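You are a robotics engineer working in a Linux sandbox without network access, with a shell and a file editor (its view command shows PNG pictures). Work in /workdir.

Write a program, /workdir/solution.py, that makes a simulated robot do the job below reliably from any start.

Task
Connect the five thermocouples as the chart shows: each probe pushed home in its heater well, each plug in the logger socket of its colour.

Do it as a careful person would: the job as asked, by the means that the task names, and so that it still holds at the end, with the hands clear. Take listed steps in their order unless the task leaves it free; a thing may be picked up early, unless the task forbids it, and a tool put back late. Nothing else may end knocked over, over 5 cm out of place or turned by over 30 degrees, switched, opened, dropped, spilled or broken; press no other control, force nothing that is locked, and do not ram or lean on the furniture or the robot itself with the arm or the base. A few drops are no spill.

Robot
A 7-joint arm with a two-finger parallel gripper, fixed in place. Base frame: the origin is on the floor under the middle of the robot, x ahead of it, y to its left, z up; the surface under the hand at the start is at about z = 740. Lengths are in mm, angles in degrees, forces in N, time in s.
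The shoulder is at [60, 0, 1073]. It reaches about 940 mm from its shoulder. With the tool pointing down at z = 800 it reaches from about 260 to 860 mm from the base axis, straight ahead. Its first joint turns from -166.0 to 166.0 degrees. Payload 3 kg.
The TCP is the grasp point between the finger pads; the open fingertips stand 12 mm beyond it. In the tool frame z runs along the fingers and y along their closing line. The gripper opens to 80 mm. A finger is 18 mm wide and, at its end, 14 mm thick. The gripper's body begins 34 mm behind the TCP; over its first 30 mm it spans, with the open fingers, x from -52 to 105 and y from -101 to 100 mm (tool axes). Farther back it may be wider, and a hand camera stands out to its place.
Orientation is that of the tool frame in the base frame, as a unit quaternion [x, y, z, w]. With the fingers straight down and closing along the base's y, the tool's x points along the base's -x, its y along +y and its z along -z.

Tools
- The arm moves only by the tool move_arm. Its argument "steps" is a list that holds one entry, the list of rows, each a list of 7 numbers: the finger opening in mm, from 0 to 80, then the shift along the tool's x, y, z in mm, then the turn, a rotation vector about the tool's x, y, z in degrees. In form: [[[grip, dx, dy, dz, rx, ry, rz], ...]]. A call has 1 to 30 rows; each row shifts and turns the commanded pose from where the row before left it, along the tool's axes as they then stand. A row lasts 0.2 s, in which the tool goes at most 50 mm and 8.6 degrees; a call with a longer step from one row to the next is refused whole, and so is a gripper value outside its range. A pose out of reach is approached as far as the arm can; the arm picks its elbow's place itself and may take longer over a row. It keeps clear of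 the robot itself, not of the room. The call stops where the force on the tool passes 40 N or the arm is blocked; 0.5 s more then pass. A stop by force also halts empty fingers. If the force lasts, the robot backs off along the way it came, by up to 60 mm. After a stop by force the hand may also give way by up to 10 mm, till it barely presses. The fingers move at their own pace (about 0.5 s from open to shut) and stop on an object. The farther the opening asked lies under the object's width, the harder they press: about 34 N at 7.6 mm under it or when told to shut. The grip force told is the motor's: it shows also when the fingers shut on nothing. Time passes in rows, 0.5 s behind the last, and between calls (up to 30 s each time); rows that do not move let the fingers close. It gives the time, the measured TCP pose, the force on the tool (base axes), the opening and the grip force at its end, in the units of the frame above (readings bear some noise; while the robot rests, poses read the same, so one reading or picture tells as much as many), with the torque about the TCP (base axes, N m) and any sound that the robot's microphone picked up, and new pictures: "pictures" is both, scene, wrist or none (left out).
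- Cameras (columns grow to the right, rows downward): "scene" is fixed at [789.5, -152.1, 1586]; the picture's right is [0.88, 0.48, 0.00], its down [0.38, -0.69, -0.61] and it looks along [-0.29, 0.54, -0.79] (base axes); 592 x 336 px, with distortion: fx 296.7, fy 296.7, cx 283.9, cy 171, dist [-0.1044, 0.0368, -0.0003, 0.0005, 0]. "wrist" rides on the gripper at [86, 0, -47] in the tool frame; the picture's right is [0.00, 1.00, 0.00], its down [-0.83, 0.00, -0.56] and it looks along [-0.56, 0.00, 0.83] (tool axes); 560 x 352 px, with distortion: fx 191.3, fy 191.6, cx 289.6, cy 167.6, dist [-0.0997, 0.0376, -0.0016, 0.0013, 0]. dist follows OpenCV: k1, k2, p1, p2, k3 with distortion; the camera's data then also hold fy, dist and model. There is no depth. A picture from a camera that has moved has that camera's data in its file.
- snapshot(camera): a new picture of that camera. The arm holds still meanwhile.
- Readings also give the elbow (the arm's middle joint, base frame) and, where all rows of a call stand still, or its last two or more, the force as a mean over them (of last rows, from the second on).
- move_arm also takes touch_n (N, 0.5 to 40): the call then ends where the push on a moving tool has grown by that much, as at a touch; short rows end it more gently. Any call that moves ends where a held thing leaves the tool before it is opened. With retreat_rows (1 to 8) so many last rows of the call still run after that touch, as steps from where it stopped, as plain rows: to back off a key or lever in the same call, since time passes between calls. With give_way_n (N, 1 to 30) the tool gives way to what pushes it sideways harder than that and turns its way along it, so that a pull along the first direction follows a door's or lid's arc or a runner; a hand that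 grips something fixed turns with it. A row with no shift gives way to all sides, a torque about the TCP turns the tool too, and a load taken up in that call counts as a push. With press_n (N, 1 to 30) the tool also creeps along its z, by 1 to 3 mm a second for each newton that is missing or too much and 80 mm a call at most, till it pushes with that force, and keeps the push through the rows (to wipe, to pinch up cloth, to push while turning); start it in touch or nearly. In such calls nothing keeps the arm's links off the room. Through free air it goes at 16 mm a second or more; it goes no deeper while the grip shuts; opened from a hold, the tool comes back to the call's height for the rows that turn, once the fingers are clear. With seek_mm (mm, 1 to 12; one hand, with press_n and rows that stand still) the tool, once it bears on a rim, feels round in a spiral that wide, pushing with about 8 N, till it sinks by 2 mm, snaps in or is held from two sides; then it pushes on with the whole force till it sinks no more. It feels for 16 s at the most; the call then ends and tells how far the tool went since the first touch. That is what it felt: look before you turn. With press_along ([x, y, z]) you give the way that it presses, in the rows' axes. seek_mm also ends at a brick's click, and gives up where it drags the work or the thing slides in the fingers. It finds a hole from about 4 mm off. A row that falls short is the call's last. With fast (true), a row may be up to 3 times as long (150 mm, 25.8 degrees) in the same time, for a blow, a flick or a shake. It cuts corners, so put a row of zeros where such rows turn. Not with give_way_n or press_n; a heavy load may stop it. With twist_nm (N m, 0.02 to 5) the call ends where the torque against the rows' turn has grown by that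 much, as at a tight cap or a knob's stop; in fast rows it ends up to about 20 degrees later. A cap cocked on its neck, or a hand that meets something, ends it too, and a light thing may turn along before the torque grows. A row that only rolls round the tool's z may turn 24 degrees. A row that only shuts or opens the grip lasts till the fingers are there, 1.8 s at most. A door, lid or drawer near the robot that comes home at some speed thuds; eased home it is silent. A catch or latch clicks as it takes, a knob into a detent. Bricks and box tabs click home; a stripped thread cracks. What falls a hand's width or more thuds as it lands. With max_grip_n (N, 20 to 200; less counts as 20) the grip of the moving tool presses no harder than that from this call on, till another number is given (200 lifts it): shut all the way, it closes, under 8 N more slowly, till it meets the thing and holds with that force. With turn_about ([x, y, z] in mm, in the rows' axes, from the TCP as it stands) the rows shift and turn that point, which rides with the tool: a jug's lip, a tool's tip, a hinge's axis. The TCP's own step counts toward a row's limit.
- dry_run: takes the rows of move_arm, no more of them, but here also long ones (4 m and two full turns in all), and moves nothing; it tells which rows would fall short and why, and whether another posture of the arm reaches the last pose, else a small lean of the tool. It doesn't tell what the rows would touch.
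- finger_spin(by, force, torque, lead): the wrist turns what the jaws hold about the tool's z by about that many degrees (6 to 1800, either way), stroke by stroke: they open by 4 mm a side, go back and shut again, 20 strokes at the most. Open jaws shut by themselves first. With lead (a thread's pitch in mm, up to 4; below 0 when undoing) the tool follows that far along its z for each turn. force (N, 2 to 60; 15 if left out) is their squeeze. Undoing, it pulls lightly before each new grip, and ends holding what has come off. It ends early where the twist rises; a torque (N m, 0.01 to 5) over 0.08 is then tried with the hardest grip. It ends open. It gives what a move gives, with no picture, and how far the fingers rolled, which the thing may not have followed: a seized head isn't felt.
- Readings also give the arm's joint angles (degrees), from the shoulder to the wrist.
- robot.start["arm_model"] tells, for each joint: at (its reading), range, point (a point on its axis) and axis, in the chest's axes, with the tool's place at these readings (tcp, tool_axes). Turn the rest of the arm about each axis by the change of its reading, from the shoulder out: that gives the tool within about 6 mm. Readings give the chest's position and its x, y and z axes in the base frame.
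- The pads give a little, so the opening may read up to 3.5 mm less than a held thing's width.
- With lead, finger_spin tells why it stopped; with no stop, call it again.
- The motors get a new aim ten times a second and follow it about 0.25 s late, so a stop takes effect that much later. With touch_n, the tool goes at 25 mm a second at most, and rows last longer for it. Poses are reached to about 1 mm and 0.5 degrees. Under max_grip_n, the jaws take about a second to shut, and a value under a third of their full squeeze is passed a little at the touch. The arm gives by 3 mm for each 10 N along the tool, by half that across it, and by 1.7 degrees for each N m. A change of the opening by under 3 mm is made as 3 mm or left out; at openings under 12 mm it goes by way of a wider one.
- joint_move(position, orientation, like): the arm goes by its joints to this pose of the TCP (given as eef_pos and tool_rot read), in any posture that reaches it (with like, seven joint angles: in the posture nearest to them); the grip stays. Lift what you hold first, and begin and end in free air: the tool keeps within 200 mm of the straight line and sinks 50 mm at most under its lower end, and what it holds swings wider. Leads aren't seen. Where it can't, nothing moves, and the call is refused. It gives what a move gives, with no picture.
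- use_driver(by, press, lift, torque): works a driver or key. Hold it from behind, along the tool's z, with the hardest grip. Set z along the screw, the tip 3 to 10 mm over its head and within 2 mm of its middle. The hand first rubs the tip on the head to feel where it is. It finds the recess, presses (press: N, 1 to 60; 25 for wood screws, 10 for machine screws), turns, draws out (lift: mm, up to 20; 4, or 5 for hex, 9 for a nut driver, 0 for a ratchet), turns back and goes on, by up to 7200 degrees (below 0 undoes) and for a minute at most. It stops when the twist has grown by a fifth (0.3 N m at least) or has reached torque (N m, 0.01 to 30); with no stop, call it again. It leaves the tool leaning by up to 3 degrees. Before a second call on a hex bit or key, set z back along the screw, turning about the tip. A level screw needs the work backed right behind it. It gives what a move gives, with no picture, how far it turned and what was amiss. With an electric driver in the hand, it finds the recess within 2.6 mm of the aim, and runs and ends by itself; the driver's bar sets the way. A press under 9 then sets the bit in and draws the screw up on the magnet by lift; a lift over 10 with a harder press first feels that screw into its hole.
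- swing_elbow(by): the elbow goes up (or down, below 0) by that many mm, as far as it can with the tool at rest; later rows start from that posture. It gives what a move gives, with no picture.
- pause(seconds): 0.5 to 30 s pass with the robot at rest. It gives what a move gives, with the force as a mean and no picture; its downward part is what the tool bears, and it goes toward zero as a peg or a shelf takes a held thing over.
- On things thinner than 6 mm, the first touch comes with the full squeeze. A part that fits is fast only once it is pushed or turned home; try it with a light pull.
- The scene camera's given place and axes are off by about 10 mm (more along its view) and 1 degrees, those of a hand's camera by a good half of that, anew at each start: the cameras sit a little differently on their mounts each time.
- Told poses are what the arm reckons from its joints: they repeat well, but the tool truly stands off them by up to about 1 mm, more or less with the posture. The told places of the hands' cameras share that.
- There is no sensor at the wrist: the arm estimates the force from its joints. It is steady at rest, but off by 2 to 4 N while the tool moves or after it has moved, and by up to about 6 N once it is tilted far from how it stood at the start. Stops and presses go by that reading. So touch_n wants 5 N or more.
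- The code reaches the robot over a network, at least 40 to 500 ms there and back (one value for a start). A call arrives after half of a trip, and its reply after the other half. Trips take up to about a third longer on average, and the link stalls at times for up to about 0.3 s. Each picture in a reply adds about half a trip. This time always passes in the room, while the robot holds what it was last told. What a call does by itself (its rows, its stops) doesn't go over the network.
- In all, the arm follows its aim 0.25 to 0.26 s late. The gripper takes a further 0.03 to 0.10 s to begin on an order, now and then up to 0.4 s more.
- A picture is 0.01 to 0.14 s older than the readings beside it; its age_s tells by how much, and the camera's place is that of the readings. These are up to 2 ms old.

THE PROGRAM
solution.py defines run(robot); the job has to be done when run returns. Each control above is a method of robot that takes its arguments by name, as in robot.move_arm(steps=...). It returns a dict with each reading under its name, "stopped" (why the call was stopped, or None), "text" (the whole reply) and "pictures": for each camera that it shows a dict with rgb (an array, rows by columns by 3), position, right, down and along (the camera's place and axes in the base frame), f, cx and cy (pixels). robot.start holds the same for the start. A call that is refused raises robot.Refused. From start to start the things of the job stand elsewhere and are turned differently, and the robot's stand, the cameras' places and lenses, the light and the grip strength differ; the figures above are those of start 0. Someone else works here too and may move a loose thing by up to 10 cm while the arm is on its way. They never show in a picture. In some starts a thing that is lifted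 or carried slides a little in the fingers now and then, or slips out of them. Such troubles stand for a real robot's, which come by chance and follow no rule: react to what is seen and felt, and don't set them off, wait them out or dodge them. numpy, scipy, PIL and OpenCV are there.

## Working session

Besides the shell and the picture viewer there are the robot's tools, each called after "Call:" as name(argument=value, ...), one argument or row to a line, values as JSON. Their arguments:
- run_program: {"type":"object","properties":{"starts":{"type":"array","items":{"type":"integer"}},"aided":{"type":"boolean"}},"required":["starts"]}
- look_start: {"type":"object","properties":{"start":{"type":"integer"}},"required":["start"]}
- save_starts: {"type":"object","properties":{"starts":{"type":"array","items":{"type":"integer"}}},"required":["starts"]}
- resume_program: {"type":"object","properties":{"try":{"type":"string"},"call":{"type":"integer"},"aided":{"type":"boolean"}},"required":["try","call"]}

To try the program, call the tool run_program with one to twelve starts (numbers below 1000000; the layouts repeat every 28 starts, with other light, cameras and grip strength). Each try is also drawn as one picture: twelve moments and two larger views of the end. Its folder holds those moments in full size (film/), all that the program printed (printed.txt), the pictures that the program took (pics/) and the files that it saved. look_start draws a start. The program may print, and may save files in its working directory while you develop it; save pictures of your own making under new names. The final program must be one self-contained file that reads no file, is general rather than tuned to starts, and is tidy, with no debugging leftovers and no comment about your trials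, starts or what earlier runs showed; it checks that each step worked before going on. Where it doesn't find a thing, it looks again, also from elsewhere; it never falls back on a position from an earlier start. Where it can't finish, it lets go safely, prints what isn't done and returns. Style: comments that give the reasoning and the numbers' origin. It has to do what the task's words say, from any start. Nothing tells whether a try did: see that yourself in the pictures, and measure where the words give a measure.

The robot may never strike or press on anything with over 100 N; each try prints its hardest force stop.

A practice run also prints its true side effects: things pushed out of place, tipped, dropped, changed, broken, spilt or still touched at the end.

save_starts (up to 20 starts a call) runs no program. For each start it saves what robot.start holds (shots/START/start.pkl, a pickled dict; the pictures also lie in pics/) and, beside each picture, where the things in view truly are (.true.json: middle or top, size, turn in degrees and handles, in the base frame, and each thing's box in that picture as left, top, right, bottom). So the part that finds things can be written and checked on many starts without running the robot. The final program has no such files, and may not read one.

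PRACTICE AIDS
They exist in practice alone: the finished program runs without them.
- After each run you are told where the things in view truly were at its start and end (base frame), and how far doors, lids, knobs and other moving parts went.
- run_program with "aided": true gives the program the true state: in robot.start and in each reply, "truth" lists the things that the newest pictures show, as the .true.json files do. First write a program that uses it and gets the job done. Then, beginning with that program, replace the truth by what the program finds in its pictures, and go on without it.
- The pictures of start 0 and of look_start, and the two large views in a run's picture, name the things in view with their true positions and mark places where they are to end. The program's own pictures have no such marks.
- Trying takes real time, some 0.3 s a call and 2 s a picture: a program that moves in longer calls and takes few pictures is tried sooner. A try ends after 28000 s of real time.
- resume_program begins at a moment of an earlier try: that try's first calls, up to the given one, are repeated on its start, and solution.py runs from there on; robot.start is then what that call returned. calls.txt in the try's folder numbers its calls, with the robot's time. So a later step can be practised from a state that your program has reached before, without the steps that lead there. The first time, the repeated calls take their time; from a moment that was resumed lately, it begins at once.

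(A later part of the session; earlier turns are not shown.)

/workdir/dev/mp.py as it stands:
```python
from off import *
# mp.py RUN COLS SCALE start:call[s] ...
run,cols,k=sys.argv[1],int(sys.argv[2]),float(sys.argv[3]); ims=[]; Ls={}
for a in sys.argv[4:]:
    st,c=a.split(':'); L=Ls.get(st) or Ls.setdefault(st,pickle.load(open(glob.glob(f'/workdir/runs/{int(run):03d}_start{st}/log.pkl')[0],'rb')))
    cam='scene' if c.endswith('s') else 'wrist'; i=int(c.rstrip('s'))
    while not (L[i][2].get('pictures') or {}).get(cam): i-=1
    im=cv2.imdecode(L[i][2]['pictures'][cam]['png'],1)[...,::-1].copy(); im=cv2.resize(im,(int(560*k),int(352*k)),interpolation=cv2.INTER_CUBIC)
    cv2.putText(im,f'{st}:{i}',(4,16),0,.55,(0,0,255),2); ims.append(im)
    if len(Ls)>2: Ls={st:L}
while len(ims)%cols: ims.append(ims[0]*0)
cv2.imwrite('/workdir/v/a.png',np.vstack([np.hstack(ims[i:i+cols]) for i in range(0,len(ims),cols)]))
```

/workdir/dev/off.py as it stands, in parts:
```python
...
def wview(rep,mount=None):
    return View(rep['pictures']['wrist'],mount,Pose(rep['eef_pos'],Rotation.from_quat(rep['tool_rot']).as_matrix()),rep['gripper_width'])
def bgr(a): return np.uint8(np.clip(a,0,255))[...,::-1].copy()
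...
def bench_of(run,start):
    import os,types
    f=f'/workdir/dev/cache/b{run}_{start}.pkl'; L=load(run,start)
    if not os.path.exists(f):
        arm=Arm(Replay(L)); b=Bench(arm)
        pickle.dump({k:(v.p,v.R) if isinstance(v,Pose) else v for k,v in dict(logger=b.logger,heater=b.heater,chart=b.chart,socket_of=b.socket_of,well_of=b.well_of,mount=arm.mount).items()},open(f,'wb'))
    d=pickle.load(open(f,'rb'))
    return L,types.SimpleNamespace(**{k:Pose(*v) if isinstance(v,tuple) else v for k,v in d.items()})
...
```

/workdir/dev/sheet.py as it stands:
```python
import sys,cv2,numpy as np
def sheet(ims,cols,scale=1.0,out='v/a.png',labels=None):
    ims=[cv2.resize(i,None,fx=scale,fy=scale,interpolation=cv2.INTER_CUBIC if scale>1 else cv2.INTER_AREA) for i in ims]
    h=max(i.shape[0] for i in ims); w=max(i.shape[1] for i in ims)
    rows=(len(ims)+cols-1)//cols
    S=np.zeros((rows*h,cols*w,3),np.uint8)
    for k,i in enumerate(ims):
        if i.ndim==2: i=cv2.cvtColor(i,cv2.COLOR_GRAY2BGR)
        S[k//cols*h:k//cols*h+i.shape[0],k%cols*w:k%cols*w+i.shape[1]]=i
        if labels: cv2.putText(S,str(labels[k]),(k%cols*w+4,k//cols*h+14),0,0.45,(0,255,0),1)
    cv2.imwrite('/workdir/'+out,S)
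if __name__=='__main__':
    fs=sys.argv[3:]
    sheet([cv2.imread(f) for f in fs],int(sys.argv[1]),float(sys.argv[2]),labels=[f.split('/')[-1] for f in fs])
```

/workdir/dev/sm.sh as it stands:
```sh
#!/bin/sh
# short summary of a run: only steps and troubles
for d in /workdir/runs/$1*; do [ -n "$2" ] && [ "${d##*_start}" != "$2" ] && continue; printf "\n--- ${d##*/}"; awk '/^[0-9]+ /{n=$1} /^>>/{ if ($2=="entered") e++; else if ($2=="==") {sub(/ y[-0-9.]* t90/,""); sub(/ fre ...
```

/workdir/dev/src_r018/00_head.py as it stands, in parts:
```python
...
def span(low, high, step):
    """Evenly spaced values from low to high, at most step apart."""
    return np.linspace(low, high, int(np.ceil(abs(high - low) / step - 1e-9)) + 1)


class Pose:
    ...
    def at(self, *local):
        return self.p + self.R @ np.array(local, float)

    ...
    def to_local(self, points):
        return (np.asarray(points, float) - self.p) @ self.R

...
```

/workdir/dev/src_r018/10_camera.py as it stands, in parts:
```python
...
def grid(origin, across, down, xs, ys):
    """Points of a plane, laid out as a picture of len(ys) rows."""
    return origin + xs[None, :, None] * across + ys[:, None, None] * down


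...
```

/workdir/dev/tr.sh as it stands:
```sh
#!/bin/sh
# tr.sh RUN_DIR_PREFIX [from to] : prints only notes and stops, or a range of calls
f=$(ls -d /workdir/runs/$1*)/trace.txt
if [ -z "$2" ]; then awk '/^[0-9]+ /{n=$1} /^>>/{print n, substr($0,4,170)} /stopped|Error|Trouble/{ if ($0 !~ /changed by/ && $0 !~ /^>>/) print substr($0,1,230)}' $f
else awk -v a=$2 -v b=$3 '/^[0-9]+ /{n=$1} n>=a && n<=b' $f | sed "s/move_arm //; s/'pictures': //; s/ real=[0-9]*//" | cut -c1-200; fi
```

View /workdir/v/a.png

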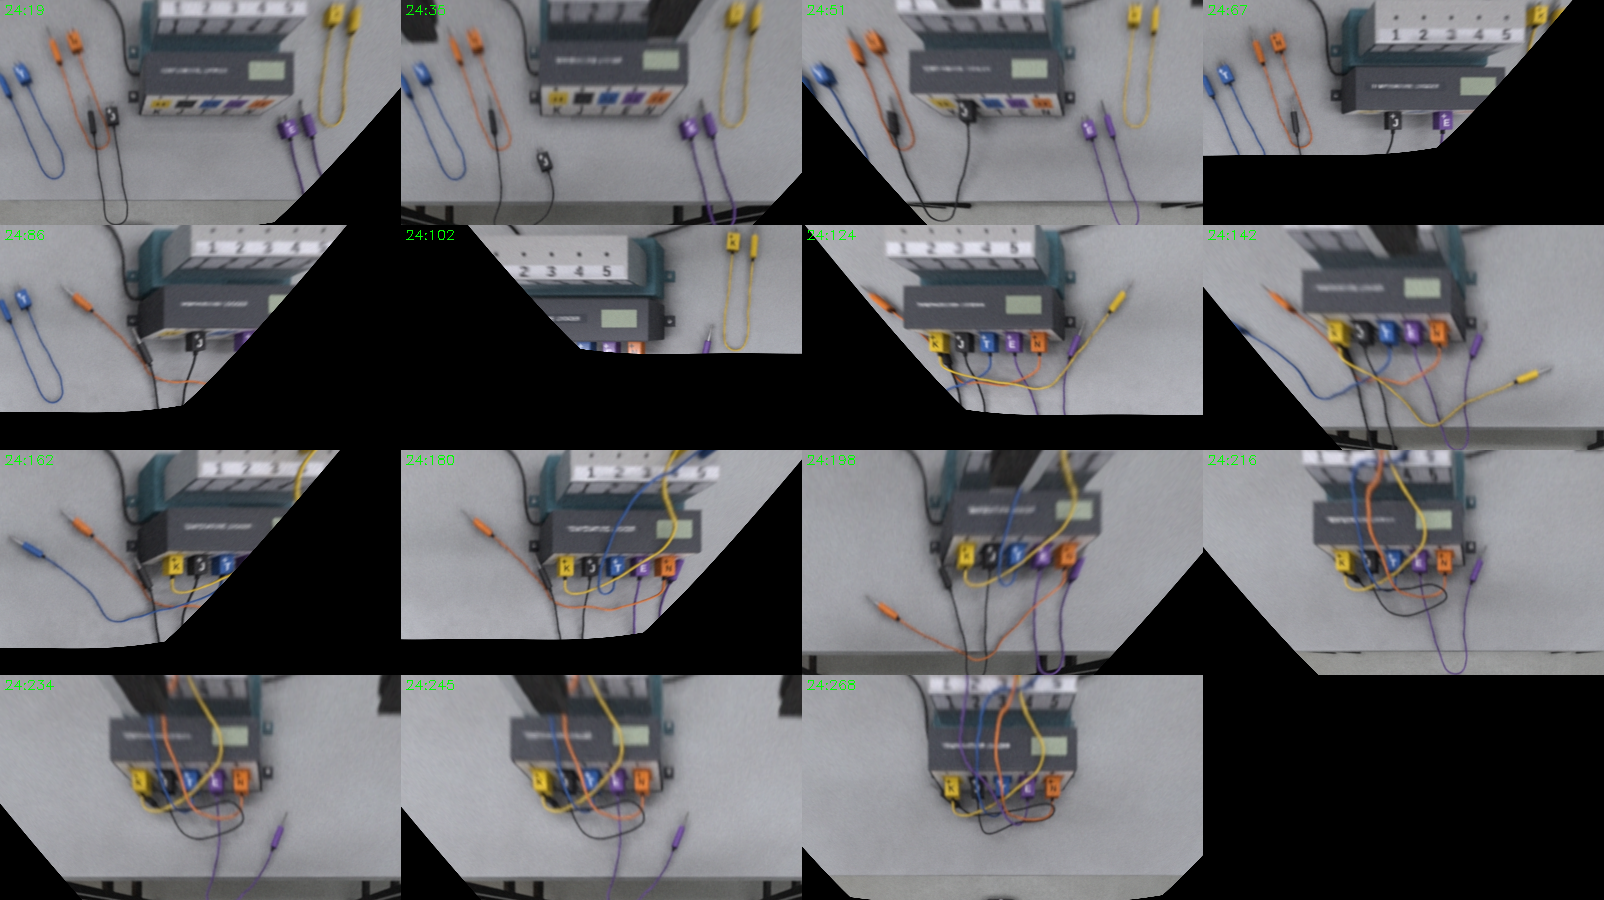

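```bash
cd /workdir/dev; T(){ ./tr.sh "$@" | sed 's/ t=[0-9.]*//; s/: the force.*//' | cut -c1-150; echo; }; T 019_start16 289 292; T 019_start9 328 331; T 019_start9 346 348;  T 019_start24 238 241; T 019_start8 179 182; ./tr.sh 019_start25 | sed -n '/^306/,/^362/p' | cut -c1-60 | head -16; rm -f ../v/a.png; python3 mp.py 19 3 0.95 8:181 8:182 8:182s 25:313 25:315 25:315s 19:97 19:99 19:99s
```

```text
289 n=12 {'both'} p=[607.5, 264.5, 816.8] F=[3.0, -0.6, 2.0] w=52.8 q=[0, 33, 23, 119, 14, 22, -81]  
>> hover 0.83 [ 0.3  0.6 -0.1] 1.0
290 n=4 {} p=[607.7, 266.3, 785.7] F=[-2.4, -2.4, 13.3] w=53.2 q=[0, 38, 24, 117, 13, 20, -83]  
291 n=10 {'touch_n': 9} p=[608.2, 265.7, 786.0] F=[3.2, -0.1, 4.4] w=52.8 q=[0, 38, 24, 117, 13, 20, -83]  stopped in row 4
292 n=1 {} p=[608.1, 265.7, 786.1] F=[2.9, -0.4, 5.1] w=52.8 q=[0, 38, 24, 118, 13, 20, -83]  
>> purple probe: the fingers did not get all the way down

328 n=9 {'both'} p=[391.1, 391.6, 811.2] F=[-1.3, -1.1, -0.8] w=37.8 q=[90, 35, -50, 136, -71, -20, 91]  
>> hover 0.5 [-0.3  0.1 -0. ] -0.1
329 n=4 {} p=[391.1, 391.9, 787.0] F=[-3.8, -2.0, 32.7] w=38.1 q=[92, 41, -49, 138, -55, -24, 80]  
330 n=13 {'touch_n': 9} p=[391.2, 392.1, 787.3] F=[-8.4, -6.1, 14.1] w=37.8 q=[93, 40, -49, 138, -54, -23, 79]  stopped in row 3
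331 n=1 {} p=[391.3, 392.0, 787.5] F=[-3.0, -3.7, 4.8] w=38.1 q=[92, 40, -49, 138, -55, -23, 79]  
>> black probe: the fingers did not get all the way down

346 n=4 {} p=[390.7, 390.6, 786.5] F=[-6.4, -7.7, 32.2] w=38.1 q=[83, 34, -36, 143, -32, -19, -126]  
347 n=13 {'touch_n': 9} p=[389.8, 391.3, 786.6] F=[-6.8, -1.2, 3.5] w=37.4 q=[85, 34, -37, 143, -31, -19, -126]  stopped in row 3
348 n=1 {} p=[390.0, 391.1, 786.7] F=[-4.9, 0.0, 1.7] w=37.4 q=[84, 34, -37, 143, -32, -19, -126]  
>> black probe: the fingers did not get all the way down

238 joint_move n=0 {'position': [439.3341729844787, 186.42425898344288, 970.0], 'orientation': [0.9042742473669355, 0.18931845166870592, 0.37456265736
239 n=6 {'both'} p=[437.9, 187.3, 810.2] F=[-0.8, 0.6, 0.7] w=28.3 q=[133, -30, -118, 152, -162, 34, -41]  
>> hover 0.85 [ 0.4 -0.3 -0.1] -0.1
240 n=4 {} p=[440.4, 186.0, 774.3] F=[-0.5, -0.4, 1.0] w=28.3 q=[127, -47, -121, 151, -163, 41, -58]  
241 n=8 {'touch_n': 9} p=[440.5, 187.3, 763.3] F=[0.4, 2.3, -1.2] w=28.3 q=[117, -65, -120, 152, -163, 48, -76]  
>> purple probe: the fingers did not get all the way down

179 n=1 {'both'} p=[292.2, 750.5, 755.4] F=[-0.3, 1.5, -0.2] w=12.6 q=[73, 61, -1, 76, 82, 27, 70]  
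180 n=7 {'both'} p=[292.5, 750.1, 810.9] F=[-0.1, 0.9, -1.3] w=12.6 q=[73, 54, -2, 81, 79, 28, 74]  
>> held T[-1  1 -1] y20.0 t90
181 n=20 {'touch_n': 14.0} p=[468.4, 504.1, 908.4] F=[-3.8, 2.3, -2.8] w=12.6 q=[74, 30, -25, 103, 17, 49, 15]  
182 n=13 {'both', 'touch_n': 14.0} p=[484.3, 476.8, 903.8] F=[-6.8, 3.7, -2.8] w=12.8 q=[71, 29, -25, 106, 18, 48, 1]  stopped in row 3
>> blue probe: the hand was stopped in row 3
Traceback (most recent call last):
  File "solution.py", line 1760, in attempt
    action(*arguments)
    ~~~~~~^^^^^^^^^^^^
  File "solution.py", line 1753, in advance
    return self.seat(part, grasp)
           ~~~~~~~~~^^^^^^^^^^^^^
  File "solution.py", line 1660, in seat
    self.arrive(self.room.delivery(self.arm.here, self.held), step=20, touch_n=SNAG_FORCE)
    ~~~~~~~~~~~^^^^^^^^^^^^^^^^^^^^^^^^^^^^^^^^^^^^^^^^^^^^^^^^^^^^^^^^^^^^^^^^^^^^^^^^^^^
  File "solution.py", line 1397, in arrive
    self.go(*path, settle=2, pictures=PICTURES, **options)
    ~~~~~~~^^^^^^^^^^^^^^^^^^^^^^^^^^^^^^^^^^^^^^^^^^^^^^^
  File "solution.py", line 1390, in go
    raise Trouble("the hand was " + str(stopped))
<run_path>.Trouble: the hand was stopped in row 3

During handling of the above exception, another exception occurred:

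Traceback (most recent call last):
  File "solution.py", line 1852, in run
    _run(rec)
    ~~~~^^^^^
  File "solution.py", line 1811, in run
    job.work()
    ~~~~~~~~^^
  File "solution.py", line 1797, in work
    self.connect([(colour, PROBE) for colour, shape in reversed(self.room.seated) if shape is PLUG])
    ~~~~~~~~~~~~^^^^^^^^^^^^^^^^^^^^^^^^^^^^^^^^^^^^^^^^^^^^^^^^^^^^^^^^^^^^^^^^^^^^^^^^^^^^^^^^^^^^
  File "solution.py", line 1770, in connect
    self.attempt(key, self.advance, key, steps)
    ~~~~~~~~~~~~^^^^^^^^^^^^^^^^^^^^^^^^^^^^^^^
  File "solution.py", line 1763, in attempt
    self.recover()
    ~~~~~~~~~~~~^^
  File "solution.py", line 1555, in recover
    return self.put_down(self.taken.moved(Pose(self.taken.pose.p + UP, axes)))
           ~~~~~~~~~~~~~^^^^^^^^^^^^^^^^^^^^^^^^^^^^^^^^^^^^^^^^^^^^^^^^^^^^^^
  File "solution.py", line 1538, in put_down
    self.arrive(self.route(grasp.raised(30)), step=20, touch_n=SNAG_FORCE)
                ~~~~~~~~~~^^^^^^^^^^^^^^^^^^
  File "solution.py", line 1393, in route
    return self.room.route(self.arm.here, goal, max(self.arm.opening, self.arm.grip), self.held)
           ~~~~~~~~~~~~~~~^^^^^^^^^^^^^^^^^^^^^^^^^^^^^^^^^^^^^^^^^^^^^^^^^^^^^^^^^^^^^^^^^^^^^^
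  File "solution.py", line 1339, in route
    headings = facing + (heading - facing) * covered / covered[-1]
                         ~~~~~~~~^~~~~~~~
TypeError: unsupported operand type(s) for -: 'NoneType' and 'float'


306 == purple probe [ 106. -241.    7.] -7 0.93 free 200.0 T
309 hover 0.91 [-0.7 -0.1 -0.1] 0.1
313 held T[ 1  0 -1] y-42.0 t90
315 held T[ 1  0 -1] y134.0 t6
318 entered 0 0 -0.4 [-0.7 -3.2 -0.1]
321 entered 2 0 -0.3 [-0.2  0.8 -0. ]
324 entered -2 0 -0.5 [-0.6 -1.8  1.1]
327 entered 4 0 -0.3 [-1.4 -2.  -2.1]
330 entered -4 0 -0.2 [-0.5 -0.4 -2. ]
333 entered 6 0 -0.2 [ 0.9 -1.2 -0.8]
336 entered -6 0 7.4 [-1.3 -1.1 -2. ]
339 entered 1 1.7 -0.5 [-0.1 -1.9 -2.9]
342 entered 1 -1.7 -0.5 [-1.  -0.2 -0.9]
345 entered -1 1.7 -0.3 [-2.3  0.2 -1.2]
348 entered -1 -1.7 -0.4 [-1.8 -1.3  0.1]
351 entered 8 0 -0.6 [ 0.4 -1.1 -0.4]
```

View /workdir/v/a.png

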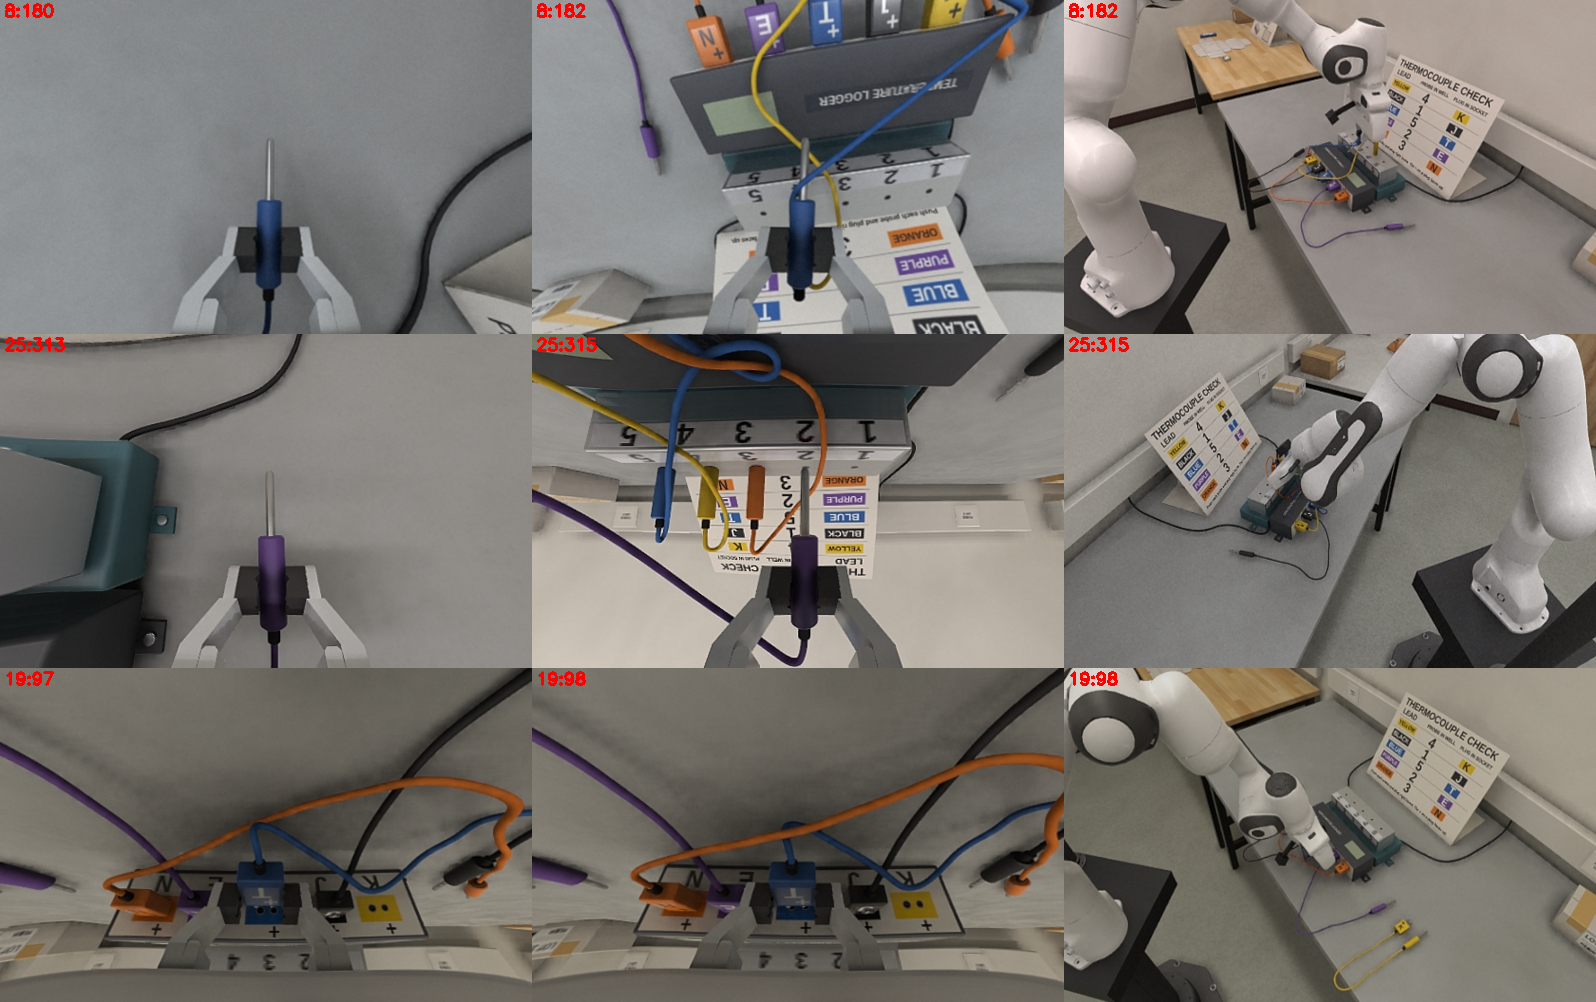

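```bash
cd /workdir/dev && cat > t22.py <<'E'
from off import *
# initial state of both sides from the first high view: t22.py COLS run:start ...
ims=[];lab=[];cols=int(sys.argv[1])
for a in sys.argv[2:]:
    run,st=map(int,a.split(':')); L,b=bench_of(run,st); fr=b.logger; s=920*cols/1800; H=[]
    for c in range(10,20):
        p=(L[c][2].get('pictures') or {}).get('wrist')
        if p and p['position'][2]>1030 and abs(fr.to_local(p['position'])[1])>150: H.append(wview(L[c][2],b.mount))
    G=grid(fr.at(0,0,6),-fr.y,-fr.x,span(-490,430,s),span(-220,270,s))
    ims.append(bgr(np.where(fr.to_local(G)[...,1:2]>0,H[-1].at(G),H[0].at(G)))); lab.append(a)
sheet(ims,cols,1,labels=lab)
E
rm -f ../v/a.png; python3 t22.py 3 19:4 18:7 19:8 19:13 19:15 19:18 19:19 19:24 19:25 19:16 18:6 18:3
```

```text
(no output)
```

View /workdir/v/a.png

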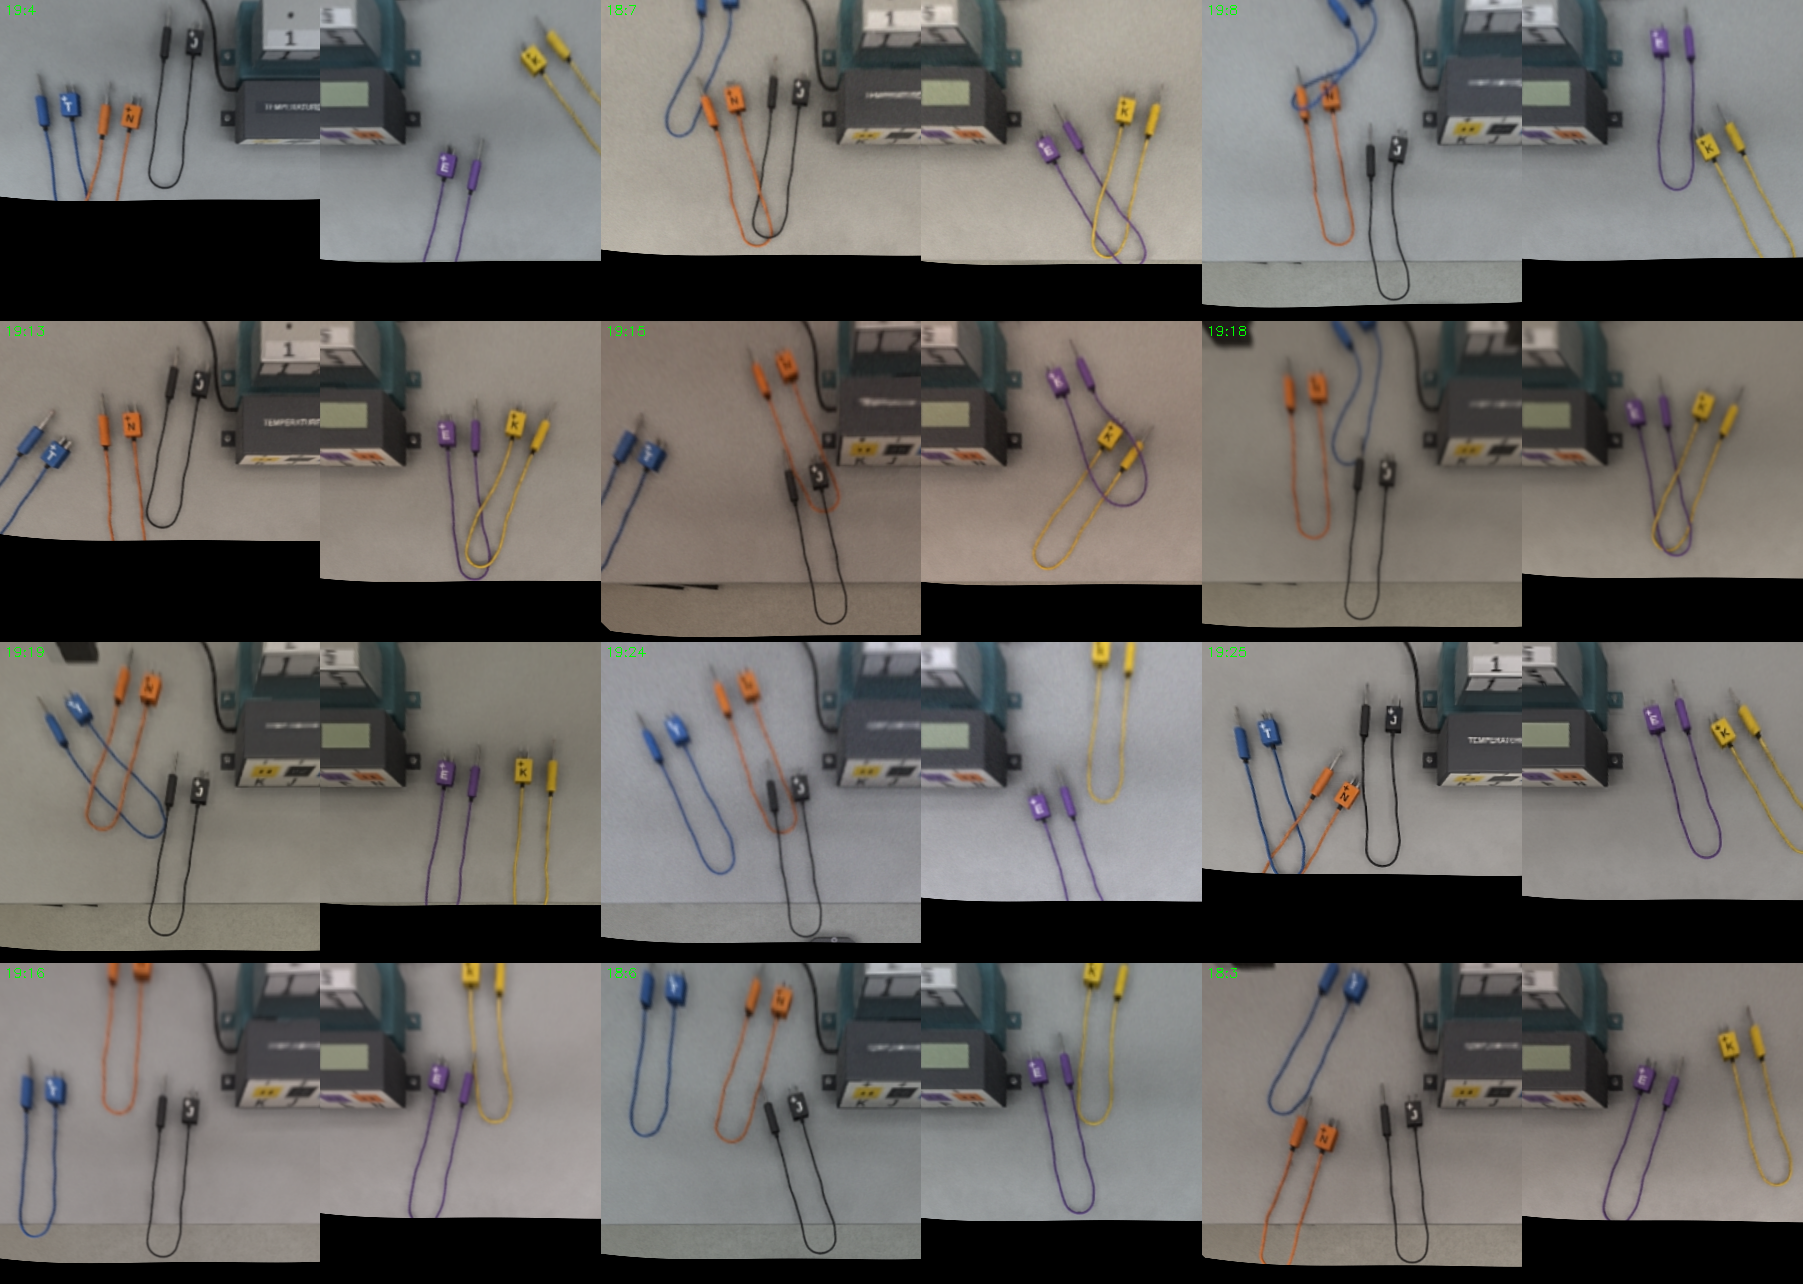

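```bash
cd /workdir/dev && cat > t23.py <<'E'
from off import *
# rectified zooms: t23.py RUN COLS HALF start:call:u:v ...
ims=[];lab=[];k=None; cols,h=int(sys.argv[2]),int(sys.argv[3])
for a in sys.argv[4:]:
    st,c,u,v=map(int,a.split(':'))
    if k!=st: L,b=bench_of(int(sys.argv[1]),st); k=st
    while not (L[c][2].get('pictures') or {}).get('wrist'): c-=1
    fr=b.logger; xs=np.linspace(-h,h,1600//cols)
    im=wview(L[c][2],b.mount).at(grid(fr.at(u,v,4),-fr.y,-fr.x,xs,xs*0.8)[:, :])
    ims.append(cv2.resize(bgr(im*1.25),(len(xs),int(len(xs)*.8)))); lab.append(f'{st}:{c}')
sheet(ims,cols,1,labels=lab)
E
./sm.sh 019 8 | cut -c1-100; rm -f ../v/a.png; python3 t23.py 19 4 130 24:20:-20:210 24:125:-90:90 24:198:-130:100 24:201:-130:100 16:193:-60:-150 16:211:-120:-110 16:213:-120:-110 16:264:-100:-20 8:83:40:280 8:100:40:250 8:116:40:260 8:171:60:220
```

```text
--- 019_start8
21 black plug [-10 190 6] -11 0.82 | e1 NOSNAP | e0 snap out 1.0
38 purple plug [154 -212 6] 8 0.86 | 43 shift [140 -320 6] 0 w 34.0
56 purple plug [142 -316 6] -7 0.86 | e1 snap out 0.5
72 orange plug [72 292 6] 7 0.73 free 0 | 73 tow [32 288 12] [-60 -6 0]
84 orange plug [17 285 6] 10 0.89 | e1 snap out -0.5
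100 blue plug [234 247 6] 35 0.86 | 104 shift [40 380 6] 0 w 25.0
117 blue plug [44 375 6] 23 0.87 | e1 snap out -0.5
133 yellow plug [-5 -285 6] 27 0.89 | e3 snap out 0.0
155 yellow probe [-14 -271 7] -66 0.9 | e1 snap out 0.2
173 blue probe [142 297 7] 65 0.9 | 182 blue probe: the hand was stopped in row 3: the force on the 
```

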